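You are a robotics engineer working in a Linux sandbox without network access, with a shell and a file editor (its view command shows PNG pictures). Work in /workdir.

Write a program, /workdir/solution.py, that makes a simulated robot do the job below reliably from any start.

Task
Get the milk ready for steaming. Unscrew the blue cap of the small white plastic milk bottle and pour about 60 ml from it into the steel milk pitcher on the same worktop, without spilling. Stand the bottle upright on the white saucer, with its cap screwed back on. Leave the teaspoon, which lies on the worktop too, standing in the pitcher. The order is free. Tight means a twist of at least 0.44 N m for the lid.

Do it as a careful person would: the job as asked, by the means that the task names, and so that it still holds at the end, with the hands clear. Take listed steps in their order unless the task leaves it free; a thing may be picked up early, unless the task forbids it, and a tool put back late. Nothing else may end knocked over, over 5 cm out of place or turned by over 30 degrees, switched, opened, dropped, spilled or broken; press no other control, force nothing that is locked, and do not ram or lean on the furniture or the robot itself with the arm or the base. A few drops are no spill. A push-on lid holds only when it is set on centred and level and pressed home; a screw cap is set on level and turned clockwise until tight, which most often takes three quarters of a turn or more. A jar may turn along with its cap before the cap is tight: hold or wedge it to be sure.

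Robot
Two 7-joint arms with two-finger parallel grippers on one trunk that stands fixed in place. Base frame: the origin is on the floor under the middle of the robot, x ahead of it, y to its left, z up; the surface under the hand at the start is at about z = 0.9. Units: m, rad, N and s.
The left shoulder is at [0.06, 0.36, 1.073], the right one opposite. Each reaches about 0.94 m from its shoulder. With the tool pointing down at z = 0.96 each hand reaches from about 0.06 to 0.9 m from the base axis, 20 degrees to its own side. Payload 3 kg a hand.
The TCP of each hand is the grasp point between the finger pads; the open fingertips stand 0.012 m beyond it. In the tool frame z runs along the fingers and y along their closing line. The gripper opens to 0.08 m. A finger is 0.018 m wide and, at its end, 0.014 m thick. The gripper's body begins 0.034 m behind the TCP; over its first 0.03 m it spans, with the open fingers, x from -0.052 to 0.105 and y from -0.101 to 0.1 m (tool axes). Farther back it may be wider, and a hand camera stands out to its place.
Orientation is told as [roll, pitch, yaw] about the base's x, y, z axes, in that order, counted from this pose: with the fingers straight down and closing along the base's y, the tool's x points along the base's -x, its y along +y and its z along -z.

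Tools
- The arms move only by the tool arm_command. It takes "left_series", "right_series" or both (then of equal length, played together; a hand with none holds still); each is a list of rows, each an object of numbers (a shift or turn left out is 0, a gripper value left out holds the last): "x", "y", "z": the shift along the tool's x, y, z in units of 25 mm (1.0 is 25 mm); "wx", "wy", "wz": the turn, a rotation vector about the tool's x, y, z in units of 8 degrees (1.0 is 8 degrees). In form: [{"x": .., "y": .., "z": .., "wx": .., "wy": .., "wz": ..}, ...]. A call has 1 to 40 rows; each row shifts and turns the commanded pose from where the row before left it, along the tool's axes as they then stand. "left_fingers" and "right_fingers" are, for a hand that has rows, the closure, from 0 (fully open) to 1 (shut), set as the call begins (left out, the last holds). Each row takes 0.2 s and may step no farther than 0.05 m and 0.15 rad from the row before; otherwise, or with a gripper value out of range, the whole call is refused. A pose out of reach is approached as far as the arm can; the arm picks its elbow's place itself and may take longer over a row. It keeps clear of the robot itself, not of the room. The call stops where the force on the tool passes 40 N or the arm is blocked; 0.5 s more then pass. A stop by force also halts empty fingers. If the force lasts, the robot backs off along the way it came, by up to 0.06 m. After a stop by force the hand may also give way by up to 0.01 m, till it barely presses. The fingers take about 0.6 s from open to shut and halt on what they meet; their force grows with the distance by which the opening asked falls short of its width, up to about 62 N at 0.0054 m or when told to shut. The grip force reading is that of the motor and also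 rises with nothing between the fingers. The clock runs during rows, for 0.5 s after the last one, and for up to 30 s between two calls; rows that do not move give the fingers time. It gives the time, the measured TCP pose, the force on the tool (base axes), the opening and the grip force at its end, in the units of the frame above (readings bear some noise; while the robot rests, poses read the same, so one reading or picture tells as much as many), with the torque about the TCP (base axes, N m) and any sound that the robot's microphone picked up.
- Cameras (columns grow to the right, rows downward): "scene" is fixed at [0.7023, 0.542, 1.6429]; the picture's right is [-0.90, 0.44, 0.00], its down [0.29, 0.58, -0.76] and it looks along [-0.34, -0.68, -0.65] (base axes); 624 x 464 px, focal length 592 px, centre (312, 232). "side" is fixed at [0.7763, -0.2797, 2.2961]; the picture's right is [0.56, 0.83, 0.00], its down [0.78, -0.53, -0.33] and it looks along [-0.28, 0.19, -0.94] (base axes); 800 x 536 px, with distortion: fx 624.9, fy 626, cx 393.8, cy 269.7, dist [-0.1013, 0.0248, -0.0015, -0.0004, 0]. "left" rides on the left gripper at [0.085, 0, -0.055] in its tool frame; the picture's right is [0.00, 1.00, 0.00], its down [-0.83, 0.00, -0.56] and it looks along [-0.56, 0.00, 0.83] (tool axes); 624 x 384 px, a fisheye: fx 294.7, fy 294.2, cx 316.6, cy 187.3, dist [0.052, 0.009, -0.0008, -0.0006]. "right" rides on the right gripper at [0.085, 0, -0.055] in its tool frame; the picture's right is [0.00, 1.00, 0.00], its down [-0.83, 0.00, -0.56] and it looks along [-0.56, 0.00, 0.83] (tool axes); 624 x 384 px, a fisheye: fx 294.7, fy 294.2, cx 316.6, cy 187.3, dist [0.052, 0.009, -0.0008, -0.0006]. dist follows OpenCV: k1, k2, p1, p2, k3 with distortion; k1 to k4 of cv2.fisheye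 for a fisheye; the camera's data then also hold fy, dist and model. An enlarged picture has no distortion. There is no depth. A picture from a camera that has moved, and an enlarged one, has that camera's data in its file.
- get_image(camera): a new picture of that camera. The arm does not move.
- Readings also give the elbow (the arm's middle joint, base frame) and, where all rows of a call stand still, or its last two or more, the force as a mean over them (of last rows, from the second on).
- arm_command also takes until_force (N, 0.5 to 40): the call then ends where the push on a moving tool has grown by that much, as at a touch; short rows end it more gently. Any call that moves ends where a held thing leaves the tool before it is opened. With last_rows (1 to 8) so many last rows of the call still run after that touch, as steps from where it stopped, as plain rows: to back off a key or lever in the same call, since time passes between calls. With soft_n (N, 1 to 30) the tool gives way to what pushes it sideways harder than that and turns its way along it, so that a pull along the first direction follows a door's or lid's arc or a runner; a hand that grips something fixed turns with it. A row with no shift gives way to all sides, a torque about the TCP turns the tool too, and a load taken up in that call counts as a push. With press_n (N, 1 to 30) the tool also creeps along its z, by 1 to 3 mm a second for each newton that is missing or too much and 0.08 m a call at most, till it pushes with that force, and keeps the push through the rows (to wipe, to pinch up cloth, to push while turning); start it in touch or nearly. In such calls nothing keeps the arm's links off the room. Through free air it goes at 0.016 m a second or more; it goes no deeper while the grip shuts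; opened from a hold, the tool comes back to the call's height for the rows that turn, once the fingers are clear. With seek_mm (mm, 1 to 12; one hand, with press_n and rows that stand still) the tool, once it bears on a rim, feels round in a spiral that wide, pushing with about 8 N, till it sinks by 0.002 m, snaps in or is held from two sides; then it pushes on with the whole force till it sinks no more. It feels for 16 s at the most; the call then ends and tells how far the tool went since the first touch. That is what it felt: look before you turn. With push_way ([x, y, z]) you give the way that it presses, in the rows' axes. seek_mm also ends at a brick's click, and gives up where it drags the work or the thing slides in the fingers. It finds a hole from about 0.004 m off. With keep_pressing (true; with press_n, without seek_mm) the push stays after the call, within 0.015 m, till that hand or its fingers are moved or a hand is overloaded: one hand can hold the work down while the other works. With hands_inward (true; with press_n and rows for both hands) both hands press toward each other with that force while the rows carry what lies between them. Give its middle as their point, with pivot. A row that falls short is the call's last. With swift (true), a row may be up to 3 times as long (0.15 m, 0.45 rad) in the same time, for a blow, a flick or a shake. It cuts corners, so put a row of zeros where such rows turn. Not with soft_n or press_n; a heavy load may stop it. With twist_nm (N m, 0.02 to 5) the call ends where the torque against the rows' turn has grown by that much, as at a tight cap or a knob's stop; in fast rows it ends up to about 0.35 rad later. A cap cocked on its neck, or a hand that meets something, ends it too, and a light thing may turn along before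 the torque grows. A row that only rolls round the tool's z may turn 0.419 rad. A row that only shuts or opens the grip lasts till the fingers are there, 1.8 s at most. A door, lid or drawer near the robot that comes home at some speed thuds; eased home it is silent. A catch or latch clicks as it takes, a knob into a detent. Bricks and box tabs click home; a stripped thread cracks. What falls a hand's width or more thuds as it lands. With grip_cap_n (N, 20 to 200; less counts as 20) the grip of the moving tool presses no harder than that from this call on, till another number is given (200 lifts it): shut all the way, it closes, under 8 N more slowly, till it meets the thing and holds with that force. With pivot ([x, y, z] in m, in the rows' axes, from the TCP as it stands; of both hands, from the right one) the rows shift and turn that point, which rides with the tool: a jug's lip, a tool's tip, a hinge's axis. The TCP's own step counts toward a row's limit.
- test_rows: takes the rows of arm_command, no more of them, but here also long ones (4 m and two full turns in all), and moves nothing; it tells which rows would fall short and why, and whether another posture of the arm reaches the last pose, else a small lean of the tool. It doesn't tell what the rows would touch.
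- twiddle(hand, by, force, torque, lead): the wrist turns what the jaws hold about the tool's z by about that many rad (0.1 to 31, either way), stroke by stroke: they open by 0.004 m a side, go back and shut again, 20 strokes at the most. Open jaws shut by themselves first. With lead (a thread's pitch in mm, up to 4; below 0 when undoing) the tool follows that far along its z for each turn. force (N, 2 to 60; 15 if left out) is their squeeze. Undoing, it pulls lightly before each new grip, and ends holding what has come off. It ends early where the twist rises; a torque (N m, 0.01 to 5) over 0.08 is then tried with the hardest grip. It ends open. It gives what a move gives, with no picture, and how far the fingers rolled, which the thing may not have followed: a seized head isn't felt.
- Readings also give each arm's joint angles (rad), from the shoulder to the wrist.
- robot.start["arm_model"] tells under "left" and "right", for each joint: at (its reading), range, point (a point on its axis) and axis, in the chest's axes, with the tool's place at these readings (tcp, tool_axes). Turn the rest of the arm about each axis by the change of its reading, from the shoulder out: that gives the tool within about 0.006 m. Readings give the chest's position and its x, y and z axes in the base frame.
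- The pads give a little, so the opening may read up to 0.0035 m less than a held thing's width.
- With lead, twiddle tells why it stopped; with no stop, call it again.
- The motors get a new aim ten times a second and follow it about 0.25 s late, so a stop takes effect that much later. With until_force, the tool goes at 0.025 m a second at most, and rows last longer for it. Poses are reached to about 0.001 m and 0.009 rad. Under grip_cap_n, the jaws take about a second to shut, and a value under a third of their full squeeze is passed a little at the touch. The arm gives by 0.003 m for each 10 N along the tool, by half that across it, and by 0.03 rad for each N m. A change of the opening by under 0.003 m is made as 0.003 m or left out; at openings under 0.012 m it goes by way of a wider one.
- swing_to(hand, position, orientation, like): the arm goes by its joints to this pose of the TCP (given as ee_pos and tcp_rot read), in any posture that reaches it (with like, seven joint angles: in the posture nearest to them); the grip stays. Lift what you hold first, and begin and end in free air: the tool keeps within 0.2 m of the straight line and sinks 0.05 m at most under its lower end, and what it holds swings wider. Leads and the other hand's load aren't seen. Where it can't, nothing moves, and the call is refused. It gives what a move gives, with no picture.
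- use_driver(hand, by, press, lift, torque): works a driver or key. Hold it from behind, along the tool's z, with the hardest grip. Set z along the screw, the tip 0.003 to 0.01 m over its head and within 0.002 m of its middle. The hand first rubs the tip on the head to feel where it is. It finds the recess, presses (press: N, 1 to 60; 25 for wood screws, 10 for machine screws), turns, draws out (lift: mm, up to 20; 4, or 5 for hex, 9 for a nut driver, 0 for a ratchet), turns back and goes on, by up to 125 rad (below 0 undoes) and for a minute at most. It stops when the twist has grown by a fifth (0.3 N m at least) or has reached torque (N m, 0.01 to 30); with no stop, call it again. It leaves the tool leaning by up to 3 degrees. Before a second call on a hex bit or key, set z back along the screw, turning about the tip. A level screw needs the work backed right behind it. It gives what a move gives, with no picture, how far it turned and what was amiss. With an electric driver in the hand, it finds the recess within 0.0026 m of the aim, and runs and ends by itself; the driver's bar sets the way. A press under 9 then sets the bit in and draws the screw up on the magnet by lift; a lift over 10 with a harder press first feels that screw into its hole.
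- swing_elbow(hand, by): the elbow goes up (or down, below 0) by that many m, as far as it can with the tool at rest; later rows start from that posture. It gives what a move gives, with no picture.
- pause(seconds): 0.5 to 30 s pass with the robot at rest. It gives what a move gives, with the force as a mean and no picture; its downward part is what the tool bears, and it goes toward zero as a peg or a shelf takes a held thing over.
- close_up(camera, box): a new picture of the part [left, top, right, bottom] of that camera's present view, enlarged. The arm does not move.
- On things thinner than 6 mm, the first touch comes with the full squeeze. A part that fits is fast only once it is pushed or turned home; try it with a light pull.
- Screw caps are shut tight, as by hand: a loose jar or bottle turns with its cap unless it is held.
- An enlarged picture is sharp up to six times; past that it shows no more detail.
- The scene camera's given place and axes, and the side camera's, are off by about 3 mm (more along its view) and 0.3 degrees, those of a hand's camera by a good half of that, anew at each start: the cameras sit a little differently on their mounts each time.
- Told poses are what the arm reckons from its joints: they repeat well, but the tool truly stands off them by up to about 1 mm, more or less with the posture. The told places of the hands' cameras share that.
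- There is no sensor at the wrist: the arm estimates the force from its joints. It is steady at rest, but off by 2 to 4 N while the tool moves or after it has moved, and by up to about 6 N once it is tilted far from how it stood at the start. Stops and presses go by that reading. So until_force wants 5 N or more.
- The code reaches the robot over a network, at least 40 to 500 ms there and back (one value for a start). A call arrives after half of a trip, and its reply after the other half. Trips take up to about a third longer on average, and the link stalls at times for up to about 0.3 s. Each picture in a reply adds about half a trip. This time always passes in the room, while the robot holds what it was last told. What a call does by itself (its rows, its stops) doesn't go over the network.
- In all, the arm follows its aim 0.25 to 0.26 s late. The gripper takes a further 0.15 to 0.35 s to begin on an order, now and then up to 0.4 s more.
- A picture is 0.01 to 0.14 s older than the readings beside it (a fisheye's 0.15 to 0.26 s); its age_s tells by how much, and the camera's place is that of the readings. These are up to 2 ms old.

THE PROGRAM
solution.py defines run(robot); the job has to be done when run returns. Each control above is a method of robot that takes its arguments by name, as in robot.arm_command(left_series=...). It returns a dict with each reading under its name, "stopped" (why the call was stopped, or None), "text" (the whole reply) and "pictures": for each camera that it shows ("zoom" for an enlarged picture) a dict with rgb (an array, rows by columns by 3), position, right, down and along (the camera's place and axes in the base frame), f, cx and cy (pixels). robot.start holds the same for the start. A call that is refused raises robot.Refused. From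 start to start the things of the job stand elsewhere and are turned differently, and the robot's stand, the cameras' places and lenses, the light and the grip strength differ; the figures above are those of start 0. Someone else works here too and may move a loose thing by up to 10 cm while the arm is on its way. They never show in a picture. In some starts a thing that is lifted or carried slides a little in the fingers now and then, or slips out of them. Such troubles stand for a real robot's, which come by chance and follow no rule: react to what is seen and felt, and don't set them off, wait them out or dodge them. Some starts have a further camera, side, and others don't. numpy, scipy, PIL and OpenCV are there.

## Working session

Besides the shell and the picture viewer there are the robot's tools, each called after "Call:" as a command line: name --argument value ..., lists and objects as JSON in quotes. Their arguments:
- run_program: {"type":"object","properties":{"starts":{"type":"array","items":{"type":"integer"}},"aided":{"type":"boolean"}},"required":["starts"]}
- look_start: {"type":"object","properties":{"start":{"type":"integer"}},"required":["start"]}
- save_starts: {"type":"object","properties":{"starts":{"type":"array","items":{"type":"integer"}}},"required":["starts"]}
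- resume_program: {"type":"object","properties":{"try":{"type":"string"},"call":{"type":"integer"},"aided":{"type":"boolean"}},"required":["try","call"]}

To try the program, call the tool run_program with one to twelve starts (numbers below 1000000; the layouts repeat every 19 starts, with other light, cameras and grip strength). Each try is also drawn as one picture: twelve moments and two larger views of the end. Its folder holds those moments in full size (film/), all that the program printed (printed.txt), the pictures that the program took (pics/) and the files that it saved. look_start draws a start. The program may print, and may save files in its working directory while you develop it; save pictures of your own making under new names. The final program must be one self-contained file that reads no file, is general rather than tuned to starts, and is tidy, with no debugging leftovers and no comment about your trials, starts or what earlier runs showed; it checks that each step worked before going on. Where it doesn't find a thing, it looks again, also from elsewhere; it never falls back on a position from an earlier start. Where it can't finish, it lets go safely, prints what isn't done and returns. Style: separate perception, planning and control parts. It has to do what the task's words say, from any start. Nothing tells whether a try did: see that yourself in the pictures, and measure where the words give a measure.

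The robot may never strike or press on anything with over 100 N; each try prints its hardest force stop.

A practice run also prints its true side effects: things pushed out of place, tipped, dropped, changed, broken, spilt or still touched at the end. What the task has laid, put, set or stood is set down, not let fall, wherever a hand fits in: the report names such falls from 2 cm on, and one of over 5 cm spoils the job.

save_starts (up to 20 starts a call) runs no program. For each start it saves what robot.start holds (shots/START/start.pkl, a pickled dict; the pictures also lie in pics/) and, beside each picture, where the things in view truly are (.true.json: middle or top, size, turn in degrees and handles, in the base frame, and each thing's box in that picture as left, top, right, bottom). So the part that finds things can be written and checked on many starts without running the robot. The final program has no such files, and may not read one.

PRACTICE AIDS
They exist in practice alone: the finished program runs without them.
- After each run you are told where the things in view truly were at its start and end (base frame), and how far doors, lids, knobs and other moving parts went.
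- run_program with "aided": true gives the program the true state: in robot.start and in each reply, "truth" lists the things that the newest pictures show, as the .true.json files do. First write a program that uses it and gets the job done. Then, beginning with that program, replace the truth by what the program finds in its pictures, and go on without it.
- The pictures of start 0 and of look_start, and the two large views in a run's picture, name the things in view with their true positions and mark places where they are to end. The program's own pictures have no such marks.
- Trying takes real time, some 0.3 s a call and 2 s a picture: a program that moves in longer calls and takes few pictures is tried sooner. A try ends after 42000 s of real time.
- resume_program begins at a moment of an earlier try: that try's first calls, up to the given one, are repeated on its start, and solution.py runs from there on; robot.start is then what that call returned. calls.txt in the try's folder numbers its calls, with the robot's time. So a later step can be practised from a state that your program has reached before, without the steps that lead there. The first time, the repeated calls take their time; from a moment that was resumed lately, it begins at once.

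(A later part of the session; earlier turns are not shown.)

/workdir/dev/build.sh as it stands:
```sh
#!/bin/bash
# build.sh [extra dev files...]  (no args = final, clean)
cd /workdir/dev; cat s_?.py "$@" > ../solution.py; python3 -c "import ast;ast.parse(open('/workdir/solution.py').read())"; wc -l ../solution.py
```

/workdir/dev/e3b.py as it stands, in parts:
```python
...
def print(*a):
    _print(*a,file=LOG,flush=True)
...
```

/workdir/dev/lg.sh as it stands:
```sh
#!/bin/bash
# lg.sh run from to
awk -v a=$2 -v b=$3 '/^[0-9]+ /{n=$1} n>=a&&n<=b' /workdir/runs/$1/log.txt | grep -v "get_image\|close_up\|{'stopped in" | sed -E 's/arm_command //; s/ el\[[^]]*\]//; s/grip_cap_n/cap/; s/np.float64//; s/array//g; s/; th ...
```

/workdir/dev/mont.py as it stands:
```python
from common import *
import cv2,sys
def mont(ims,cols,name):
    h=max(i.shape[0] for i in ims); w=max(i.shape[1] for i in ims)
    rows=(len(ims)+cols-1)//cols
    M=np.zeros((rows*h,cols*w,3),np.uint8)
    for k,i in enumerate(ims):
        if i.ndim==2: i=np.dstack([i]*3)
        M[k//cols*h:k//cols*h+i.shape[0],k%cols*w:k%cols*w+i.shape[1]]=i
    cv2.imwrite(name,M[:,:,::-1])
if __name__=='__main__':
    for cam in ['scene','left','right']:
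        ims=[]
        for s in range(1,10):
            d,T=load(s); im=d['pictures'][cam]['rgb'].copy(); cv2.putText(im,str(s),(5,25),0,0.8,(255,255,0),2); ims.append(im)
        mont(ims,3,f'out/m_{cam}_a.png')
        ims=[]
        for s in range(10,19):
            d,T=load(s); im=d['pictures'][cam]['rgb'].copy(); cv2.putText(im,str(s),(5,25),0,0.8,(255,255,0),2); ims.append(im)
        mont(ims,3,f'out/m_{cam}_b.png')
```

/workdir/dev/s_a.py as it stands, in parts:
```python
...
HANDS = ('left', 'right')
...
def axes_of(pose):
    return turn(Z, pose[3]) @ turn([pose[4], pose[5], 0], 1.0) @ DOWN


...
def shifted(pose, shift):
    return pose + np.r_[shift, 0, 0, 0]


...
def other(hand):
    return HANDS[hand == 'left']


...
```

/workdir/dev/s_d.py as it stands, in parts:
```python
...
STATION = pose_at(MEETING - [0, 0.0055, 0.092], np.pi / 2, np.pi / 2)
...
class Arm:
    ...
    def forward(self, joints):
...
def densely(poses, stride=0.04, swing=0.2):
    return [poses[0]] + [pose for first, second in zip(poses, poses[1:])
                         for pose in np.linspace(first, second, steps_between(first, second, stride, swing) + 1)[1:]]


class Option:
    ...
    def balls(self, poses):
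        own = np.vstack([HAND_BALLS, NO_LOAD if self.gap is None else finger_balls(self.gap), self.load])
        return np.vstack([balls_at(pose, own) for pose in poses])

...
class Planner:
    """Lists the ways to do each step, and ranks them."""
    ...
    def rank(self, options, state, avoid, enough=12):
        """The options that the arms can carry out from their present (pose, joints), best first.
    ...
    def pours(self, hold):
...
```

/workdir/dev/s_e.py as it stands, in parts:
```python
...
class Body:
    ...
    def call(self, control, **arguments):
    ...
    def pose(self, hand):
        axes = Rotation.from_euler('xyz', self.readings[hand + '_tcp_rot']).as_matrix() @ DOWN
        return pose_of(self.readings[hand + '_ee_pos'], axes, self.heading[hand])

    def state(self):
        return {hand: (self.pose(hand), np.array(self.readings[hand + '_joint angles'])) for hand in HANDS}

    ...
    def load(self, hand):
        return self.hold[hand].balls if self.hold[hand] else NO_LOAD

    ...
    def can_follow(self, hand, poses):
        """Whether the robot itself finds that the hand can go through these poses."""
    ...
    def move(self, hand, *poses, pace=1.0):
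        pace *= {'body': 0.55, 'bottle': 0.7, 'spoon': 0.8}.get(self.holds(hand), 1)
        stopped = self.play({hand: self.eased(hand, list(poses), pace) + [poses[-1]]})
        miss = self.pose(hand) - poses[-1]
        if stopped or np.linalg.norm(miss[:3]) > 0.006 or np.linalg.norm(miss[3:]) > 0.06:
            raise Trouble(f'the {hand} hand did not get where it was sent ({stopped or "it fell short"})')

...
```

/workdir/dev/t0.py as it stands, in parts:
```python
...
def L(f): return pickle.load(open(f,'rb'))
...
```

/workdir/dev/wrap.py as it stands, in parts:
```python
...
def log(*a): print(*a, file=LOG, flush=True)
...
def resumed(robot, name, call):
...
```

```bash
cd /workdir/dev; cat s_f.py
```

```text
# ============================================================================================ job

LOOK_RADIUS = {'bottle': 0.05, 'pitcher': 0.07, 'saucer': 0.085, 'spoon': 0.095}
GOOD_FIT = {'bottle': 0.45, 'pitcher': 0.42, 'saucer': 0.4, 'spoon': 0.38}
HELD_FIT = 0.4
# For each hold: the opening of the fingers at which it is sound, and the force of the grip.
GRIPS = {'bottle': ((0.036, 0.046), 38), 'cap': ((0.036, 0.046), 38), 'body': ((0.058, 0.074), 50),
         'spoon': ((0.0015, 0.012), 60)}


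class Job:
    """The steps of the job. Each takes up the work from wherever a trouble has left it."""

    def __init__(self, robot):
        self.body, self.planner = Body(robot), Planner(robot.start)
        self.places = {}

    # ---- looking

    def survey(self, names=tuple(OUTLINES)):
        """Looks over the whole worktop with both hands."""
        body, wides, zooms = self.body, [], []
        body.move_both({hand: pose_at([body.pose(hand)[0], SURVEY[0][hand][1], 1.31]) for hand in HANDS})
        for stop in SURVEY:
            body.move_both(stop)
            for hand in HANDS:
                wides.append(body.look(hand))
                if not stop[hand][3]:
                    zooms.append(body.zoom_box(hand, (160, 0, 472, 300)))
        views, body.trim = wides + zooms, calibrate(wides)
        for view in views:
            view.mount(body.trim[view.camera])
        bare = bare_worktop(wides)
        front, back = worktop_span(bare)
        for name in names:
            guesses = self.vacant(name, search(name, views, (front, -0.45), (back - 0.05, 0.36)))
            fits = [max((refine(name, view, guess) for view in views), key=lambda found: found[1])
                    for guess in guesses]
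            self.places[name] = max(fits, key=lambda found: min(found[1], GOOD_FIT[name]))[0]
        self.planner.room = Room(self.places, *map_worktop(bare, self.places.values()))

    def vacant(self, name, guesses):
        """The guesses at a thing's place at which no other thing stands."""
        others = [place for each, place in self.places.items() if each != name and {each, name} != {'bottle', 'saucer'}]
        return [guess for guess in guesses if all(apart(guess, place) > 0.035 for place in others)]

    def spot(self, name, hand):
        """Finds a thing near its last place in a hand's present view; tells how far it is from there."""
        wide, last = self.body.look(hand), self.places[name]
        for guesses in (lambda: [last], lambda: self.vacant(name, search(name, [wide], last - 0.14, last + 0.14, 3))):
            for guess in guesses():
                close = self.body.zoom(wide, guess[:3] + OUTLINES[name][0][0][0, 2] * Z, LOOK_RADIUS[name])
                place, fit = refine(name, close, guess) if close else (None, 0)
                if fit > GOOD_FIT[name]:
                    self.places[name] = place
                    return apart(place, last) + 0.06 * abs(wrap(place[3] - last[3]))
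        return None

    def find(self, name, hand):
        """Looks for a thing from one side after another, and at last over the whole worktop."""
        for attempt in range(6):
            option = self.choose(self.planner.viewpoints(hand, name, self.body.load(hand), attempt), needed=False)
            if option:
                self.go(option)
                if self.spot(name, hand) is not None:
                    return
        if not any(self.body.hold.values()):
            self.survey([name])
        raise Trouble(f'the {name} was not where it had been')

    def measure(self, hand, eye):
        """Sees with a hand's camera how a held thing lies in the fingers; tells whether it could."""
        body = self.body
        hold, pose = body.hold[hand], body.pose(hand)
        axes, origin = hold.place(pose)
        middle, radius = (origin + 0.04 * axes[:, 2], 0.065) if hold.name == 'spoon' else (origin - 0.008 * Z, 0.04)
        view = body.zoom(body.look(eye), middle, radius)
        axes, origin, fit = locate_held(hold.name, view, axes, origin, axes_of(pose)[:, 1]) if view else (0, 0, 0)
        if fit > HELD_FIT:
            body.hold[hand] = Hold(hold.name, pose, axes, origin)
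        return fit > HELD_FIT

    # ---- getting about

    def choose(self, options, avoid=NO_LOAD, needed=True):
        avoid = {hand: np.vstack([avoid, self.body.balls(other(hand))]) for hand in HANDS}
        for option in self.planner.rank(options, self.body.state(), avoid)[:12]:
            if self.body.can_follow(option.hand, option.route + option.poses[1:]):
                return option
        if needed:
            raise Trouble('no clear way was found')
        return None

    def go(self, option):
        self.body.move(option.hand, *option.route)

    def travel(self, hand, goal, height):
        start = self.body.pose(hand)
        if np.abs(start - goal).max() > 0.01:
            self.body.move(hand, *self.planner.arms[hand].route(start, goal, height))

    def park(self, *hands):
        for hand in hands:
            self.travel(hand, PARK[hand], 1.28)

    def still_there(self, name, option):
        """Looks whether the thing that an option aims at is in its place, and trims the option to it."""
        before = self.places[name]
        change = self.spot(name, option.hand)
        if change is not None and change < 0.012:
            option.follow(before, np.r_[self.places[name][:3], self.places[name][3] if name == 'spoon' else before[3]])
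        return change

    def approach(self, name, options):
        """Takes a hand along the best option to its last pose but one, with an eye on the thing."""
        for _ in range(5):
            option = self.choose(options())
            self.go(option)
            change = self.still_there(name, option)
            if change is not None and change < 0.012:
                if not self.body.hold[option.hand]:
                    self.body.fingers(option.hand, option.gap)
                self.body.move(option.hand, option.poses[1], pace=0.7)
                change = self.still_there(name, option) or 0
                if change < 0.012:
                    return option
                self.body.move(option.hand, option.poses[0], pace=0.7)
            elif change is None:
                self.find(name, option.hand)
        raise Trouble(f'the {name} does not stay in place')

    def take(self, hand, hold):
        """Shuts a hand, and makes sure that it has the thing."""
        (least, most), force = GRIPS[hold.name]
        if not least < self.body.grip(hand, force) < most:
            self.body.fingers(hand, min(most + 0.03, 0.08))
            raise Trouble(f'the {hand} hand did not get hold of the {hold.name}')
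        self.body.hold[hand] = hold

    def put_down(self, option):
        """Ends a setting: lowers the held thing till it stands, lets go and draws the hand away."""
        body, hand, name = self.body, option.hand, self.body.holds(option.hand)
        body.move(hand, shifted(option.poses[2], 0.008 * Z), pace=0.6)
        if not body.touch(hand, shifted(option.poses[2], -0.012 * Z), 7.0):
            raise Trouble(f'the {name} met nothing to stand on')
        body.hold[hand] = None
        if name in OUTLINES:
            self.places[name] = option.place * [1, 1, 1, name == 'spoon']
        body.fingers(hand, 0.022 if name == 'spoon' else 0.08)
        body.move(hand, shifted(body.pose(hand), 0.035 * Z), shifted(option.poses[0], 0.03 * Z), pace=0.7)

    def put_aside(self, hand, goal):
        """Puts what a hand holds down where either hand can take it to the goal."""
        hold = self.body.hold[hand]
        spots = self.planner.relay_spots(0.1 if hold.name == 'spoon' else 0.07, goal)
        option = self.choose(self.planner.settings(hand, hold, spots))
        self.go(option)
        self.body.move(hand, option.poses[1], pace=0.7)
        self.put_down(option)

    # ---- the bottle

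    def lift_bottle(self, hand, *onward):
        """Takes the bottle by its cap, such that the hand also reaches the places that follow."""
        body = self.body
        self.park(other(hand))
        option = self.approach('bottle', lambda: self.planner.cap_grasps(hand, onward))
        if body.touch(hand, option.poses[2], 8.0):
            raise Trouble(f'the {hand} hand met something on its way down to the cap')
        pose = body.pose(hand)
        self.take(hand, Hold('bottle', pose, turn(Z, pose[3]), self.places['bottle'][:3] + CAP_TOP * Z))
        body.move(hand, shifted(pose, 0.03 * Z), pace=0.5)
        del self.places['bottle']
        self.measure(hand, hand)

    def hand_over(self):
        """Gives the bottle that hangs in the left hand to the right one, which takes it by its body."""
        body, top = self.body, MEETING + (CAP_TOP - BOTTLE_HEIGHT) * Z
        self.park('right')
        self.travel('left', body.hold['left'].pose_for(top, -np.pi / 2), top[2])
        self.measure('left', 'left')
        body.move('left', body.hold['left'].pose_for(top, -np.pi / 2))
        body.fingers('right', 0.08, rows=1)
        body.move('right', shifted(STATION, [0, -0.16, 0.05]), shifted(STATION, -0.09 * Y))
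        body.move('right', STATION, pace=0.5)
        self.take('right', Hold('body', body.pose('right'), turn(Z, np.pi / 2), MEETING))

    def hand_back(self):
        """Lets the left hand take the bottle by its top, and the right hand go of it."""
        body = self.body
        self.grip_top(CAP_TOP)
        body.hold['right'] = None
        body.fingers('right', 0.08)
        body.move('right', shifted(body.pose('right'), -0.09 * Y), pace=0.6)
        body.move('right', shifted(STATION, [0, -0.16, 0.05]), PARK['right'])

    def grip_top(self, height):
        """Centres the open left hand on the top of the bottle that the right hand holds, and shuts it."""
        body = self.body
        body.fingers('left', 0.07)
        lip = body.hold['right'].place(body.pose('right'))[1]
        top = lip + (height - BOTTLE_HEIGHT) * Z
        body.move('left', pose_at(top + (CAP_GRASP - CAP_TOP) * Z, -np.pi / 2))
        self.take('left', Hold('bottle', body.pose('left'), turn(Z, -np.pi / 2), top))
        self.measure('left', 'left')

    def unscrew(self):
        body = self.body
        for _ in range(2):
            if 'come off' in body.twiddle('left', by=-12.0, force=40, torque=2.0, lead=-3)['text']:
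                pose = body.pose('left')
                body.hold['left'] = Hold('cap', pose, turn(Z, pose[3]), pose[:3] + (CAP_TOP - CAP_GRASP) * Z)
                body.move('left', shifted(pose, 0.03 * Z), pace=0.4)
                return
        raise Trouble('the cap did not come off')

    def view_mouth(self):
        """Holds the open bottle upright under the left hand, and sees how it and the cap are held."""
        body = self.body
        self.travel('right', body.hold['right'].pose_for(MEETING, np.pi / 2), STATION[2] - 0.02)
        for aside in (0.02, 0), (0.02, 0.015), (0.01, -0.015):
            self.travel('left', pose_at(MEETING + [*aside, 0.09]), MEETING[2] + 0.08)
            if self.measure('right', 'left') and self.measure('left', 'left'):
                return
        raise Trouble('the mouth of the bottle or the cap is not to be seen')

    def open_bottle(self):
        body = self.body
        if body.holds('right') != 'body':
            if not any(body.hold.values()) and self.planner.cap_pitch('left', self.places['bottle']) != 0:
                self.lift_bottle('right')
            if body.hold['right']:
                self.put_aside('right', MEETING)
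            if not body.hold['left']:
                self.lift_bottle('left')
            self.hand_over()
        if body.holds('left') != 'cap':
            self.unscrew()
        self.view_mouth()

    def screw_cap_on(self):
        body = self.body
        self.view_mouth()
        self.view_mouth()
        lip = body.hold['right'].place(body.pose('right'))[1]
        seat = body.hold['left'].pose_for(lip + 0.006 * Z, 0)
        body.move('left', shifted(seat, 0.04 * Z), shifted(seat, 0.016 * Z), pace=0.6)
        body.touch('left', shifted(seat, -0.008 * Z), 6.0)
        if body.pose('left')[2] > seat[2] + 0.004:
            body.play({'left': [body.pose('left')] * 5}, press_n=8, seek_mm=4)
        body.look('left')
        body.hold['left'] = None
        reply = body.twiddle('left', by=14.0, force=30, torque=0.65, lead=3)
        if 'rose to the torque' not in reply['text']:
            raise Trouble('the cap did not get tight')

    def close_bottle(self):
        if self.body.holds('left') == 'cap':
            self.screw_cap_on()
        if self.body.holds('right') == 'body':
            self.hand_back()

    def stand_bottle(self):
        body, saucer = self.body, self.places['saucer']
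        hand = 'left' if self.planner.cap_pitch('left', saucer) == 0 else 'right'
        if body.hold[other(hand)]:
            self.put_aside(other(hand), saucer)
        if not body.hold[hand]:
            self.lift_bottle(hand, saucer)

        def options():
            self.measure(hand, hand)
            return self.planner.settings(hand, body.hold[hand], [(self.places['saucer'][:3] + SAUCER_FLOOR * Z, 0)])

        self.put_down(self.approach('saucer', options))
        if self.spot('bottle', hand) is None or apart(self.places['bottle'], self.places['saucer']) > 0.015:
            raise Trouble('the bottle does not stand on the saucer')

    # ---- pouring

    def pour(self):
        body, planner = self.body, self.planner
        if body.holds('left') != 'cap':
            raise Trouble('the bottle is not open')
        self.park('left')
        pour = self.choose(planner.pours(body.hold['right']))
        self.go(pour)
        pour.load = body.load('right')
        self.go(self.choose(planner.lookouts('left', pour.heading, 105), pour.balls(pour.poses)))
        change = self.spot('pitcher', 'left')
        if change is None or change > 0.015:
            raise Trouble('the pitcher was not where it had been')
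        body.move('right', planner.pour_pose(body.hold['right'], pour.heading, np.radians(20))[0], pace=0.5)
        self.spot('pitcher', 'left')
        self.fill(pour.heading)
        body.move('right', pour.poses[0], pace=0.5)
        self.park('left')

    def fill(self, heading):
        """Tilts the bottle bit by bit, while the left hand's camera follows the level in the pitcher."""
        body, pitcher, wide = self.body, self.places['pitcher'], self.body.look('left')
        poses = np.array([self.planner.pour_pose(body.hold['right'], heading, tilt)[0] for tilt in TILTS])

        def tip(tilts):
            if body.play({'right': [np.array([np.interp(tilt, TILTS, each) for each in poses.T]) for tilt in tilts]}):
                raise Trouble('the pouring hand was stopped')

        def gauge(low, high):
            self.level, _ = milk_level(body.zoom(wide, pitcher[:3] + 0.07 * Z, 0.05), pitcher, low, high)
            return milk_below(self.level)

        before = gauge(0.03, 0.07)
        tilt, poured = np.radians(38), 0
        tip(np.linspace(TILTS[0], tilt, 7))
        self.measure('right', 'left')
        while poured < TARGET_ML - 5:
            tip([tilt] * 2)
            dosing, wait = Dosing(tilt, body.readings['clock'] - 1.5, poured), None
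            while wait is None:
                poured = gauge(self.level - 0.001, self.level + 0.008) - before
                wait = dosing.update(body.readings['clock'], poured)
                if wait is None:
                    tip(np.linspace(tilt, dosing.tilt, 3)[1:])
                    tilt = dosing.tilt
            tip([tilt] * int(round(wait / 0.2)) + list(tilt - np.radians([7, 13, 16, 16, 16, 16, 16])))
            poured = gauge(self.level - 0.001, self.level + 0.008) - before
            if poured < TARGET_ML - 5:
                tip(tilt - np.radians([13, 10, 7, 4, 2]))
                tilt -= np.radians(2)
        tip(np.linspace(tilt - np.radians(16), TILTS[0], 10))
        gauge(self.level - 0.002, self.level + 0.003)

    # ---- the spoon

    def lift_spoon(self, for_standing):
        body = self.body
        option = self.approach('spoon', lambda: self.planner.spoon_grasps(for_standing))
        hand = option.hand
        body.move(hand, shifted(option.poses[2], 0.006 * Z), pace=0.7)
        if body.touch(hand, shifted(option.poses[2], -0.005 * Z), 5.0):
            body.move(hand, shifted(body.pose(hand), 0.0007 * Z))
        self.take(hand, option.hold)
        body.move(hand, shifted(body.pose(hand), 0.025 * Z), pace=0.5)
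        body.move(hand, option.poses[0])
        del self.places['spoon']
        self.measure(hand, hand)
        return hand

    def stand_spoon(self):
        body, planner = self.body, self.planner
        self.park(*HANDS)
        if not self.choose(planner.spoon_grasps(True), needed=False):
            self.put_aside(self.lift_spoon(False), [0.55, 0])
        hand = self.lift_spoon(True)
        self.park(other(hand))
        self.find('pitcher', hand)
        option = self.choose(planner.spoon_standings(hand, body.hold[hand]))
        self.go(option)
        self.measure(hand, hand)
        body.move(hand, option.poses[1], pace=0.5)
        body.touch(hand, 1.8 * option.poses[2] - 0.8 * option.poses[1], 5.0)
        body.look(hand)
        body.hold[hand] = None
        body.fingers(hand, 0.014)
        back = shifted(body.pose(hand), -0.04 * axes_of(body.pose(hand))[:, 2])
        body.move(hand, back, shifted(back, 0.12 * Z), pace=0.6)
        body.fingers(hand, 0.08, rows=1)
        self.find('pitcher', hand)
        view = body.zoom(body.look(hand), self.places['pitcher'][:3] + RIM_HEIGHT * Z, 0.05)
        if handle_contrast(view, self.places['pitcher']) < 0.25:
            raise Trouble('the spoon does not show in the pitcher')


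def run(robot):
    job = Job(robot)
    try:
        job.survey()
        job.open_bottle()
        job.pour()
        job.close_bottle()
        job.stand_bottle()
        job.stand_spoon()
        job.park(*HANDS)
    except Trouble as trouble:
        print('Not done:', trouble)
```

```bash
cd /workdir; ls runs | tail -20; ls runs/014_start38 | grep -v "^v[0-9]" ; cat runs/014_start38/printed.txt; tail -5 runs/014_start38/calls.txt
```

```text
009_start41
009_start43
009_start47
009_start48
009_start50
009_start51
009_start52
009_start53
009_start54
009_start55
010_start55
011_start47
012_start47
013_start47
014_start38
014_start40
014_start43
014_start48
014_start53
014_start55
calls.txt
film
film.png
log.txt
pics
printed.txt
room.pkl
solution.py
Not done: the left hand did not get where it was sent (stopped in row 17 (left hand): the held thing left the tool; the commanded pose is now the measured one)
52 137.7 s arm_command
53 138.3 s test_rows
54 144.6 s arm_command
55 145.1 s test_rows
56 149.2 s arm_command
```

```bash
cd /workdir/dev; ./lg.sh 014_start38 40 70 260; echo; ./lg.sh 014_start40 24 40 260; echo; ./lg.sh 014_start55 48 70 330
```

```text
40 t=86.9 open_bottle/hand_over {left: 3} | l [0.5189, 0.0436, 1.2394] [-0.003, 0.021, -1.578] F[-1.0, -0.3, -3.7] g0.0403 35.7 
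      T milk bottle [0.518, 0.046, 1.164] 164.0 1
      T lid [0.519, 0.044, 1.236] 164.0 1
41 t=88.0 open_bottle/hand_over {right: 1, right_fingers: 0.0, cap: 200} | r [0.4201, -0.5506, 1.3694] [0.004, 0.0, 0.004] F[-0.3, -0.1, 1.7] g0.08 0.0 
42 t=96.9 open_bottle/hand_over {right: 40} | r [0.5212, -0.0498, 1.1487] [-0.494, -1.565, 2.061] F[-1.5, 0.5, 1.3] g0.08 0.0 
      T lid [0.519, 0.045, 1.236] 164.0 1
43 t=99.3 open_bottle/hand_over {right: 8} | r [0.5196, 0.04, 1.15] [2.084, -1.57, -0.515] F[-0.6, 1.5, 0.1] g0.08 0.0 
44 t=102.4 hand_over/take {right: 9, right_fingers: 1.0, cap: 50} | r [0.5192, 0.04, 1.1503] [1.41, -1.569, 0.164] F[-3.3, 2.5, -0.1] g0.0647 53.5 
      T milk bottle [0.519, 0.046, 1.164] 165.0 1
      T lid [0.519, 0.045, 1.236] 165.0 1
45 t=125.6 open_bottle/unscrew twiddle {hand: left, by: -12.0, force: 40, torque: 2.0, lead: -3} | l [0.5201, 0.044, 1.2478] [0.007, -0.014, 1.047] F[-1.1, 1.0, -0.9] g0.0407 32.2 | STOP it has come off its thread and is still held
    {'fingers rolled': -5.76, 'strokes': 3} [[-0.19, -0.06, -0.21]]
      T milk bottle [0.52, 0.046, 1.164] 165.0 1
      T lid [0.52, 0.044, 1.244] 136.0 2
46 t=127.5 open_bottle/unscrew {left: 5} | l [0.52, 0.0444, 1.2779] [0.009, -0.015, 1.047] F[0.3, -0.2, -1.0] g0.0407 32.5 
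      T lid [0.52, 0.044, 1.274] 136.0 2
47 t=131.7 view_mouth/travel {left: 17} | l [0.5397, 0.0456, 1.3321] [-0.002, -0.001, 0.0] F[-1.1, -0.4, 0.4] g0.0407 31.9 
      T lid [0.54, 0.045, 1.329] 76.0 1
      T lid [0.54, 0.045, 1.328] 76.0 1
   held body shift [ 2.   0.5 -4.1] swing -2.3 at [0.5222 0.0458 1.2383] fit 0.56
   held cap shift [2.  0.9 0.9] swing -0.8 at [0.5418 0.0465 1.337 ] fit 0.49
52 t=137.7 park/travel {left: 13} | l [0.4191, 0.3398, 1.3797] [-0.002, -0.001, 0.002] F[-0.7, -1.2, -0.4] g0.0407 31.1 
      T lid [0.42, 0.339, 1.376] 79.0 2
   choose ('right', ([ 0.4161, -0.0643,  1.0329,  2.6588, -0.0017, -0.0469]), (6.15)) 1.7 s
54 t=144.6 pour/go {right: 27} | r [0.372, -0.0412, 1.1373] [-0.019, -1.379, 2.676] F[-1.7, -1.1, -0.7] g0.0647 53.1 
      T milk bottle [0.364, -0.037, 1.149] -133.0 10
      T lid [0.42, 0.339, 1.377] 79.0 1
   choose ('left', ([ 0.3221,  0.0855,  1.1927, -1.5292,  0.    , -0.2793]), (5.28)) 1.7 s
56 t=149.2 pour/go {left: 26} | l [0.3347, 0.1186, 1.2925] [0.003, -0.243, -1.332] F[-0.9, 1.0, 0.7] g0.0262 0.0 | STOP row 17 (left hand): the held thing left the tool
    {'heard': 'thud', 'row 17 (left hand)': 'the held thing left the tool
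      T lid [0.572, -0.142, 0.923] 125.0 65
   TROUBLE the left hand did not get where it was sent (row 17 (left hand): the held thing left the tool

25 t=59.0 approach/go {left: 20} | l [0.4033, -0.2372, 1.1428] [-0.002, 0.0, -1.053] F[-0.1, -0.9, 0.3] g0.0801 0.1 
   refine bottle [ 0.4059 -0.24    0.9     0.    ] 0.73
28 t=61.5 lift_bottle/approach {left: 5, left_fingers: 0.0, cap: 200} | l [0.4032, -0.2372, 1.1428] [-0.002, 0.0, -1.053] F[-0.2, -0.9, 0.4] g0.0801 0.1 
29 t=63.2 lift_bottle/approach {left: 5} | l [0.4056, -0.2409, 1.0819] [-0.002, 0.002, -1.044] F[0.2, -1.1, 1.0] g0.0801 0.0 
   refine bottle [ 0.4057 -0.2402  0.9     0.    ] 0.68
32 t=67.5 open_bottle/lift_bottle {until_force: 8.0, left: 15} | l [0.4059, -0.2409, 1.052] [0.002, -0.002, -1.051] F[-0.7, -0.2, 0.7] g0.0801 0.0 
33 t=71.6 lift_bottle/take {left: 9, left_fingers: 1.0, cap: 38} | l [0.4056, -0.2411, 1.0522] [0.002, -0.002, -1.051] F[-1.1, -0.5, 0.7] g0.0408 35.7 
      T milk bottle [0.404, -0.239, 0.977] 164.0 0
      T lid [0.404, -0.239, 1.049] 164.0 0
34 t=73.3 open_bottle/lift_bottle {left: 5} | l [0.406, -0.2404, 1.0817] [0.002, -0.002, -1.051] F[-0.1, 0.6, -3.7] g0.0408 36.0 
      T milk bottle [0.405, -0.238, 1.006] 164.0 0
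      T lid [0.405, -0.238, 1.078] 164.0 0
   held bottle shift [0.6 0.4 0.1] swing 1.0 at [ 0.4063 -0.2393  1.0858] fit 0.56
37 t=75.8 hand_over/travel {left: 25} | l [0.4032, -0.2362, 1.1248] [-0.002, -0.003, -1.051] F[-0.4, -1.2, 0.4] g0.0126 0.0 | STOP row 4 (left hand): the held thing left the tool
      T milk bottle [0.406, -0.237, 0.976] 165.0 0
      T lid [0.406, -0.237, 1.048] 165.0 0
   TROUBLE the left hand did not get where it was sent (row 4 (left hand): the held thing left the tool

   held body shift [ 0.6  2.8 -1.6] swing -3.3 at [0.5207 0.0482 1.2404] fit 0.63
   held cap shift [-0.3  0.7  0.3] swing -0.3 at [0.5401 0.0459 1.3363] fit 0.62
52 t=127.8 park/travel {left: 13} | l [0.4201, 0.3407, 1.3793] [0.0, 0.0, -0.003] F[1.0, 0.2, 0.5] g0.0403 33.5 
      T lid [0.419, 0.341, 1.375] -154.0 1
53 test right hand would fall short: row 3, 4, 5 (row 3: joint 1 at its end (1 is at the shoulder); short by 0.033 m and 0.244 rad; another posture of the arm reaches the last pose)
54 test right hand would fall short: row 5 (row 5: joint 1 at its end (1 is at the shoulder); short by 0.023 m and 0.419 rad; another posture of the arm reaches the last pose)
55 test right hand would fall short: row 1, 2, 3, 4, 5 (row 1: joint 1 at its end (1 is at the shoulder); short by 0.005 m and 0.017 rad; another posture of the arm reaches the last pose)
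56 test right hand would fall short: row 5 (row 5: joint 1 at its end (1 is at the shoulder); short by 0.012 m and 0.262 rad; another posture of the arm reaches the last pose)
57 test right hand would fall short: row 5 (row 5: joint 1 at its end (1 is at the shoulder); short by 0.006 m and 0.14 rad; another posture of the arm reaches the last pose)
58 test right hand would fall short: row 5 (row 5: joint 1 at its end (1 is at the shoulder); short by 0.007 m and 0.175 rad; another posture of the arm reaches the last pose)
   TROUBLE no clear way was found
```

```bash
cd /workdir/dev; cat t19.py; cat t0.py | head -30; python3 - <<'E'
import json,glob,pickle
import numpy as np
for s in range(19):
    T={}
    for f in glob.glob(f'/workdir/shots/{s}/pics/*.true.json')+glob.glob(f'/workdir/shots/{s}/*.true.json'):
        d=json.load(open(f)); d=d if isinstance(d,list) else d.get('things',d)
        for t in d: T[t['name']]=t
    print(s,*[f"{n[:8]} {T[n]['centre'][:2]} {T[n]['yaw']}" for n in ('milk bottle','milk pitcher','saucer','teaspoon') if n in T],sep=' | ')
st=pickle.load(open('/workdir/shots/0/start.pkl','rb')); print(st['arm_model']['right']['range'])
E
```

```text
from t0 import *
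R=L('/workdir/runs/009_start55/room.pkl'); pl=Planner(R['start']); P=dict(R['places']); del P['bottle']; pl.room=Room(P,R['bare'],R['open']); print(P)
hold=Hold('body',STATION,turn(Z,np.pi/2),MEETING)
for o in pl.pours(hold):
    b=o.balls(densely(o.poses,.025)); print(round(np.degrees(o.heading)),np.array([pl.arms['right'].stretch(p) for p in o.poses]),round(pl.room.clearance(b,o.ignore),3),round(o.cost,1),round(pl.room.crowding(b),1))
st=R['start']
def stt(**kw):
    out={}
    for h in HANDS:
        p0=pose_at(st[h+'_ee_pos']); q=np.array(st[h+'_joint angles']); g=kw.get(h,PARK[h])
        for p in densely([p0,g]): q=pl.arms[h].inverse(p,q)[0]
        out[h]=(g,q)
    return out
S=stt(right=STATION); arm=pl.arms['right']; print(S['right'][1],arm.low,arm.high)
for o in list(pl.pours(hold))[:7:2]:
    route=arm.route(STATION,o.poses[0],o.height); q=S['right'][1]
    for p in densely([STATION]+route+o.poses[1:])[1:]:
        r=arm.inverse(p,q)
        if r is None: print('fail',p,q); break
        q=r[0]
    else: print('ok',q)
S=L('/workdir/runs/010_start55/state.pkl')
for o in list(pl.pours(hold))[:7:3]:
    route=arm.route(STATION,o.poses[0],o.height); q=S['right'][1]; print()
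    for k,p in enumerate(densely([STATION]+route+o.poses[1:])[1:]):
        r=arm.inverse(p,q)
        if r is None: print('fail',p,q); break
        q=r[0]
        if k%2==0: print(q,r[1][3])
import pickle,time,sys,glob
for f in 'abcdef': exec(open(f'/workdir/dev/s_{f}.py').read())
from mont import mont
np.set_printoptions(precision=2,suppress=True,linewidth=200)
def L(f): return pickle.load(open(f,'rb'))
SS=[1,2,4,6,7,8,11,16,17,18]
def pic(s,n): return L(f'/workdir/runs/006_start{s}/{n}.pkl')[0]
def truth(s): return L(f'/workdir/runs/006_start{s}/sp2.pkl')[2]
def trims(s): return L('/workdir/dev/out/trims.pkl')[s]
def view(s,n):
    h='right' if 'right' in n else 'left'
    return View(pic(s,n),h,trims(s)[h])
def paxis(t):
    a=np.radians(t['yaw']); return np.r_[np.array(t['centre'][:2])+0.0165*np.array([np.cos(a),np.sin(a)]),0.997],a
def draw(im,v,P,col=(255,0,0),closed=False):
    uv=v.project(P); cv2.polylines(im,[np.round(uv*16).astype(np.int32)],closed,col,1,cv2.LINE_AA,4)
def tplace(s,name):
    T=truth(s)
    if name=='pitcher': P,a=paxis(T['milk pitcher']); return np.r_[P[:2],.9,a]
    t=T[dict(bottle='lid',saucer='saucer',spoon='teaspoon')[name]]; return np.r_[t['centre'][:2],.9,np.radians(t['yaw'])]
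def sview(f,trim=None):
    d=L(f); v=View(d['pic'],d['hand'],d['trim'] if trim is None else trim[d['hand']]); v.free=np.unpackbits(d['free'])[:v.free.size].reshape(v.free.shape); v.d=d; return v
def survey_views(run):
    R=L(f'/workdir/runs/{run}/room.pkl'); V=[]
    for f in sorted(glob.glob(f'/workdir/runs/{run}/v*.pkl')):
        v=sview(f,R['trim'])
        if 'survey' not in v.d['where']: break
        V.append(v)
    return V,R
def tpl(T,name):
0 | milk bot [0.46, -0.156] -157.0 | milk pit [0.346, -0.008] -156.0 | saucer [0.659, -0.163] 23.0 | teaspoon [0.736, -0.018] -20.0
1 | milk bot [0.479, -0.151] -143.0 | milk pit [0.376, 0.01] 15.0 | saucer [0.683, -0.219] 91.0 | teaspoon [0.548, 0.069] 97.0
2 | milk bot [0.404, -0.239] 164.0 | milk pit [0.447, 0.121] -36.0 | saucer [0.719, -0.112] 5.0 | teaspoon [0.568, 0.13] -85.0
3 | milk bot [0.431, -0.113] 63.0 | milk pit [0.437, 0.116] -119.0 | saucer [0.604, -0.162] 42.0 | teaspoon [0.633, 0.054] 141.0
4 | milk bot [0.414, -0.241] -13.0 | milk pit [0.488, 0.059] 8.0 | saucer [0.659, -0.13] 67.0 | teaspoon [0.425, -0.085] 121.0
5 | milk bot [0.443, -0.146] 41.0 | milk pit [0.418, 0.194] -159.0 | saucer [0.681, -0.13] -16.0 | teaspoon [0.606, 0.125] 60.0
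6 | milk bot [0.394, -0.188] -82.0 | milk pit [0.634, 0.166] 93.0 | saucer [0.622, -0.284] -42.0 | teaspoon [0.472, 0.037] -4.0
7 | milk bot [0.46, -0.177] -138.0 | milk pit [0.581, 0.135] 29.0 | saucer [0.77, -0.132] -69.0 | teaspoon [0.892, 0.211] 70.0
8 | milk bot [0.403, -0.24] -176.0 | milk pit [0.543, -0.085] 113.0 | saucer [0.714, -0.177] 90.0 | teaspoon [0.863, 0.18] -118.0
9 | milk bot [0.466, -0.132] -86.0 | milk pit [0.532, 0.04] 150.0 | saucer [0.735, -0.116] 135.0 | teaspoon [0.699, 0.195] -150.0
10 | milk bot [0.421, -0.175] 50.0 | milk pit [0.352, 0.053] 105.0 | saucer [0.696, -0.012] 88.0 | teaspoon [0.573, 0.096] 62.0
11 | milk bot [0.461, -0.197] -159.0 | milk pit [0.386, 0.019] -177.0 | saucer [0.713, -0.251] -156.0 | teaspoon [0.588, 0.205] 11.0
12 | milk bot [0.507, -0.151] -96.0 | milk pit [0.622, -0.026] -3.0 | saucer [0.648, -0.237] -66.0 | teaspoon [0.632, 0.158] 131.0
13 | milk bot [0.396, -0.109] -170.0 | milk pit [0.526, 0.114] -123.0 | saucer [0.59, -0.063] 86.0 | teaspoon [0.677, 0.125] 44.0
14 | milk bot [0.436, -0.166] 88.0 | milk pit [0.387, 0.159] 111.0 | saucer [0.69, -0.126] 7.0 | teaspoon [0.872, 0.172] -52.0
15 | milk bot [0.613, -0.058] -8.0 | milk pit [0.516, 0.104] 52.0 | saucer [0.74, -0.07] -103.0 | teaspoon [0.78, 0.141] 167.0
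16 | milk bot [0.553, -0.094] -108.0 | milk pit [0.438, 0.192] 124.0 | saucer [0.695, -0.093] -69.0 | teaspoon [0.9, 0.065] 165.0
17 | milk bot [0.518, -0.085] -7.0 | milk pit [0.65, 0.201] -103.0 | saucer [0.675, -0.167] 140.0 | teaspoon [0.563, 0.143] 93.0
18 | milk bot [0.504, -0.16] 158.0 | milk pit [0.389, 0.07] -78.0 | saucer [0.677, -0.321] 20.0 | teaspoon [0.53, 0.197] 35.0
[[-2.86234, 2.86234], [-1.72788, 1.72788], [-2.86234, 2.86234], [0.10472, 3.03687], [-2.86234, 2.86234], [-0.57596, 3.12414], [-3.64774, 2.07694]]
```

```bash
cd /workdir/dev; cat > x1.py <<'E'
def run(robot):
    try: experiment(robot)
    except Exception: log(traceback.format_exc()); print(traceback.format_exc()[-300:])
def experiment(robot):
    job = resumed(robot, '014_start55', 52); b = job.body; pl = job.planner
    def test(tag):
        ranked = pl.rank(pl.pours(b.hold['right']), b.state(), {h: b.balls(other(h)) for h in HANDS})
        log('   >>>', tag, b.state()['right'][1], b.readings['right_elbow'], [(round(np.degrees(o.heading)), round(o.cost, 1), b.can_follow('right', o.route + o.poses[1:])) for o in ranked])
    test('as is')
    for by in (0.03, -0.05, -0.05, -0.05):
        try: r = b.call('swing_elbow', hand='right', by=by); log(r['text'][:150])
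        except Trouble: continue
        test(by)
    for d in ([0.03, 0, 0], [0, 0, 0], [0.05, 0.05, 0], [0, 0, 0]):
        b.move('right', shifted(STATION, d)); log('   >>>', d, b.state()['right'][1], b.readings['right_elbow'])
E
./build.sh wrap.py x1.py
```

```text
1542 ../solution.py
```

Call:
resume_program --try "014_start55" --call 52 --aided true

```text
start 55: the program ran to its end; ended at 148 s after 38 calls; force stops 0; side effects: milk is still touched; milk/cap is still touched; picture: runs/015_start55/film.png
truly, at the start (base frame, m): milk bottle middle [0.518, -0.085, 0.976], turned -7.0 degrees; milk pitcher middle [0.65, 0.201, 0.948], turned -103.0 degrees; saucer middle [0.675, -0.167, 0.909], turned 140.0 degrees; teaspoon middle [0.563, 0.143, 0.907], turned 93.0 degrees; lid middle [0.518, -0.085, 1.048], turned -7.0 degrees; steam wand middle [0.521, 0.425, 1.104], turned to 42.0 degrees (shut 0.0, open 65.0); power button middle [0.545, 0.505, 1.164], slid to -0.0 (shut 0.0, open 0.002); espresso button middle [0.571, 0.517, 1.164], slid to -0.0 (shut 0.0, open 0.002); long coffee button middle [0.596, 0.529, 1.164], slid to -0.0 (shut 0.0, open 0.002); steam dial middle [0.587, 0.515, 1.123], turned to 0.0 degrees (shut 0.0, open -60.0); chocolate syrup lid middle [0.338, -0.434, 1.104], turned to 163.0 degrees (shut 0.0, open 165.0); rinse button middle [0.622, 0.54, 1.164], slid to -0.0 (shut 0.0, open 0.002); stemmed glass middle [0.405, -0.365, 0.981], turned 90.0 degrees; syrup cap middle [0.403, -0.569, 1.202], turned 130.0 degrees; shot glass middle [0.561, -0.409, 0.934], turned 20.0 degrees
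truly, at the end (base frame, m): milk bottle middle [0.52, 0.052, 1.166], turned -46.0 degrees; milk pitcher middle [0.65, 0.201, 0.948], turned -103.0 degrees; saucer middle [0.675, -0.167, 0.909], turned 140.0 degrees; teaspoon middle [0.563, 0.143, 0.907], turned 93.0 degrees; lid middle [0.42, 0.34, 1.375], turned -154.0 degrees; power button middle [0.545, 0.505, 1.164], slid to -0.0 (shut 0.0, open 0.002); steam wand middle [0.521, 0.425, 1.104], turned to 42.0 degrees (shut 0.0, open 65.0); espresso button middle [0.571, 0.517, 1.164], slid to -0.0 (shut 0.0, open 0.002); long coffee button middle [0.596, 0.529, 1.164], slid to -0.0 (shut 0.0, open 0.002); steam dial middle [0.587, 0.515, 1.123], turned to 0.0 degrees (shut 0.0, open -60.0); rinse button middle [0.622, 0.54, 1.164], slid to -0.0 (shut 0.0, open 0.002); hopper lid middle [0.51, 0.706, 1.222], turned 25.0 degrees
truly, parts that move: steam wand turns from 0 (shut) to 65 (open) degrees: 42 at the start, 42 to 42 on the way, 42 at the end; power button slides from 0 (shut) to 2 (open) mm: -0 at the start, -0 to -0 on the way, -0 at the end; espresso button slides from 0 (shut) to 2 (open) mm: -0 at the start, -0 to -0 on the way, -0 at the end; long coffee button slides from 0 (shut) to 2 (open) mm: -0 at the start, -0 to -0 on the way, -0 at the end; steam dial turns from 0 (shut) to -60 (open) degrees: 0 at the start, 0 to 0 on the way, 0 at the end; chocolate syrup lid turns from 0 (shut) to 165 (open) degrees: 163 at the start, 163 to 163 on the way, 163 at the end; rinse button slides from 0 (shut) to 2 (open) mm: -0 at the start, -0 to -0 on the way, -0 at the end
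```

```bash
cd /workdir/dev; grep -v "^ *T\|test right" ../runs/015_start55/log.txt | cut -c1-330
```

```text
   >>> as is [ 2.152 -0.309 -1.6    2.218  1.709  0.96  -2.36 ] [0.183, -0.3972, 1.3731] [(103, np.float64(9.3), False), (63, np.float64(9.7), False), (113, np.float64(8.8), False), (93, np.float64(9.8), False), (73, np.float64(10.3), False), (83, np.float64(10.3), False)]
59 t=130.3  swing_elbow {hand: right, by: 0.03} | r [0.5192, 0.0404, 1.1494] [-0.464, -1.571, 2.037] F[1.3, 0.9, 0.6] g0.0653 42.8 el[0.17, -0.37, 1.38] 
clock: 130.3
left_ee_pos: [0.4198, 0.3412, 1.3796]
left_tcp_rot: [0.0, 0.0, -0.003]
left_contact_force: [0.4, 1.4, -0.7]
left_ft_torque: [0.04, -0.02,
   >>> 0.03 [ 2.178 -0.194 -1.662  2.224  1.77   1.061 -2.344] [0.1661, -0.3691, 1.3819] [(103, np.float64(9.3), False), (63, np.float64(9.7), False), (113, np.float64(8.8), False), (93, np.float64(9.8), False), (73, np.float64(10.3), False), (83, np.float64(10.3), False)]
66 t=133.3  swing_elbow {hand: right, by: -0.05} | r [0.5202, 0.039, 1.1491] [-0.433, -1.571, 2.005] F[1.0, 0.0, 0.2] g0.0653 42.8 el[0.23, -0.46, 1.33] 
clock: 133.3
left_ee_pos: [0.4205, 0.34, 1.3795]
left_tcp_rot: [0.0, 0.0, -0.003]
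left_contact_force: [1.9, 0.0, -0.1]
left_ft_torque: [0.14, 0.15, 0.
   >>> -0.05 [ 2.166 -0.616 -1.506  2.215  1.538  0.693 -2.375] [0.2278, -0.4611, 1.3339] [(63, np.float64(9.7), False), (103, np.float64(9.3), False), (113, np.float64(8.8), False), (93, np.float64(9.8), False), (73, np.float64(10.3), False), (83, np.float64(10.3), False)]
73 t=136.1  swing_elbow {hand: right, by: -0.05} | r [0.5198, 0.0395, 1.1492] [-0.588, -1.571, 2.161] F[1.5, 0.8, -0.2] g0.0653 43.2 el[0.26, -0.5, 1.29] 
clock: 136.1
left_ee_pos: [0.4204, 0.3404, 1.3796]
left_tcp_rot: [0.0, 0.0, -0.003]
left_contact_force: [1.4, 0.6, 1.0]
left_ft_torque: [-0.05, 0.32, 
   >>> -0.05 [ 2.196 -0.843 -1.45   2.222  1.377  0.494 -2.346] [0.2609, -0.4979, 1.2899] [(63, np.float64(9.7), False), (113, np.float64(8.8), False), (103, np.float64(9.3), False), (93, np.float64(9.8), False), (73, np.float64(10.3), False), (83, np.float64(10.3), False)]
80 t=138.8  swing_elbow {hand: right, by: -0.05} | r [0.5199, 0.0395, 1.1491] [-0.066, -1.571, 1.641] F[0.9, -0.2, 1.9] g0.0653 42.8 el[0.29, -0.52, 1.24] 
clock: 138.8
left_ee_pos: [0.4204, 0.3404, 1.3796]
left_tcp_rot: [0.0, 0.0, -0.003]
left_contact_force: [1.5, 1.3, 0.8]
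left_ft_torque: [0.0, 0.25, 0.
   >>> -0.05 [ 2.227 -1.049 -1.405  2.244  1.173  0.319 -2.258] [0.2869, -0.522, 1.2419] [(63, np.float64(9.7), False), (113, np.float64(8.8), False), (103, np.float64(9.3), False), (93, np.float64(9.8), False), (73, np.float64(10.3), False), (83, np.float64(10.3), False)]
87 t=142.4  arm_command {right: 4} | r [0.5493, 0.0399, 1.1513] [-0.592, -1.571, 2.164] F[0.2, 0.2, -4.5] g0.0653 42.4 el[0.29, -0.51, 1.25] 
   >>> [0.03, 0, 0] [ 2.267 -1.016 -1.464  2.162  1.114  0.382 -2.197] [0.292, -0.51, 1.247]
88 t=144.0  arm_command {right: 4} | r [0.5204, 0.0404, 1.1504] [-0.525, -1.571, 2.098] F[2.3, -1.3, -4.2] g0.0653 43.0 el[0.29, -0.52, 1.24] 
   >>> [0, 0, 0] [ 2.229 -1.051 -1.405  2.243  1.166  0.316 -2.251] [0.2881, -0.5221, 1.2419]
89 t=146.1  arm_command {right: 7} | r [0.5697, 0.0895, 1.1504] [-0.424, -1.571, 1.99] F[0.5, -0.1, -4.0] g0.0653 42.7 el[0.32, -0.47, 1.24] 
   >>> [0.05, 0.05, 0] [ 2.457 -1.031 -1.538  2.014  1.105  0.335 -2.197] [0.321, -0.4661, 1.238]
90 t=148.2  arm_command {right: 7} | r [0.5204, 0.0398, 1.1494] [2.646, -1.568, -1.075] F[1.8, 0.6, -3.3] g0.0653 42.6 el[0.29, -0.52, 1.24] 
   >>> [0, 0, 0] [ 2.231 -1.07  -1.401  2.246  1.157  0.304 -2.253] [0.2899, -0.5239, 1.2371]
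```

```bash
cd /workdir/dev; cat > t20.py <<'E'
from t0 import *
import json
def minnorm(arm,pose,q,low,high,w=0.3,lam=2e-4):
    goal=axes_of(pose)
    for k in range(15):
        tcp,axes,points,sp=arm.forward(q)
        e=np.r_[pose[:3]-tcp,w*Rotation.from_matrix(goal@axes.T).as_rotvec()]
        if np.linalg.norm(e)<0.0005: return q
        J=np.vstack([np.cross(sp,tcp-points).T,w*sp.T])
        st=J.T@np.linalg.solve(J@J.T+lam*np.eye(6),e)
        q=np.clip(q+st*min(1,.4/np.abs(st).max()),low,high)
    return None
if __name__=='__main__':
  for run in ('014_start55','014_start38'):
    R=L(f'/workdir/runs/{run}/room.pkl'); pl=Planner(R['start']); arm=pl.arms['right']; low,high=np.array(R['start']['arm_model']['right']['range']).T
    F=sorted(glob.glob(f'/workdir/runs/{run}/v*.pkl')); S=[L(f)['state']['right'] for f in F]
    prev=None
    for f,(p,q) in zip(F,S):
        if prev is not None and np.abs(prev[0]-p).max()>.02:
            path=[prev[0],p]
            if abs(p[5])>1.4: path=[prev[0],shifted(STATION,[0,-.16,.05]),shifted(STATION,-.09*Y),p]
            qq=prev[1]
            for x in densely(path,.02,.1)[1:]: qq=minnorm(arm,x,qq,low,high)
            print(f[-8:],p,'\n  real',q,'\n  pred',qq)
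        prev=(p,q)
E
python3 t20.py
```

```text
v008.pkl [ 0.48 -0.22  1.28 -1.    0.    0.2 ] 
  real [ 0.02 -0.31  0.17  1.85  0.24  1.67  1.19] 
  pred [ 0.02 -0.31  0.17  1.86  0.24  1.67  1.19]
v011.pkl [ 0.56 -0.22  1.24 -0.   -0.    0.25] 
  real [0.09 0.05 0.16 1.54 0.05 1.8  0.26] 
  pred [0.09 0.05 0.16 1.54 0.05 1.8  0.26]
v016.pkl [ 0.64 -0.22  1.25  1.39  0.    0.3 ] 
  real [ 0.12  0.26  0.27  1.26 -0.32  1.78 -1.06] 
  pred [ 0.11  0.26  0.27  1.26 -0.33  1.78 -1.06]
v019.pkl [ 0.72 -0.22  1.19  0.01 -0.    0.  ] 
  real [ 0.13  0.41  0.11  1.21 -0.04  1.53  0.23] 
  pred [ 0.12  0.4   0.12  1.21 -0.05  1.53  0.23]
v026.pkl [ 0.42 -0.55  1.37  0.    0.   -0.  ] 
  real [-0.17 -0.36 -0.23  1.66 -0.08  1.83 -0.41] 
  pred [-0.17 -0.37 -0.22  1.66 -0.08  1.83 -0.41]
v048.pkl [ 0.52  0.04  1.15  1.57  0.   -1.57] 
  real [ 2.15 -0.31 -1.6   2.22  1.71  0.96 -2.36] 
  pred [ 2.15 -0.35 -1.59  2.22  1.69  0.93 -2.36]
v008.pkl [ 0.48 -0.22  1.28 -1.   -0.    0.2 ] 
  real [-0.04 -0.31  0.22  1.85  0.25  1.67  1.18] 
  pred [-0.05 -0.31  0.23  1.85  0.26  1.67  1.18]
v011.pkl [ 0.56 -0.22  1.24 -0.    0.    0.25] 
  real [0.03 0.05 0.22 1.54 0.06 1.8  0.26] 
  pred [0.03 0.05 0.22 1.54 0.06 1.8  0.26]
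v016.pkl [ 0.64 -0.22  1.25  1.4   0.    0.3 ] 
  real [ 0.07  0.26  0.33  1.28 -0.34  1.78 -1.06] 
  pred [ 0.06  0.26  0.34  1.28 -0.35  1.78 -1.05]
v019.pkl [ 0.72 -0.22  1.19 -0.01 -0.   -0.  ] 
  real [ 0.09  0.41  0.17  1.21 -0.07  1.53  0.25] 
  pred [ 0.08  0.41  0.18  1.21 -0.07  1.53  0.25]
v026.pkl [ 0.42 -0.55  1.37  0.    0.   -0.  ] 
  real [-0.22 -0.36 -0.19  1.66 -0.07  1.83 -0.42] 
  pred [-0.23 -0.36 -0.18  1.66 -0.06  1.83 -0.43]
v048.pkl [ 0.52  0.04  1.15  1.57 -0.   -1.57] 
  real [ 1.31  0.03 -0.87  2.23  1.88  1.25 -2.3 ] 
  pred [ 1.58  0.05 -1.14  2.23  1.89  1.26 -2.29]
```

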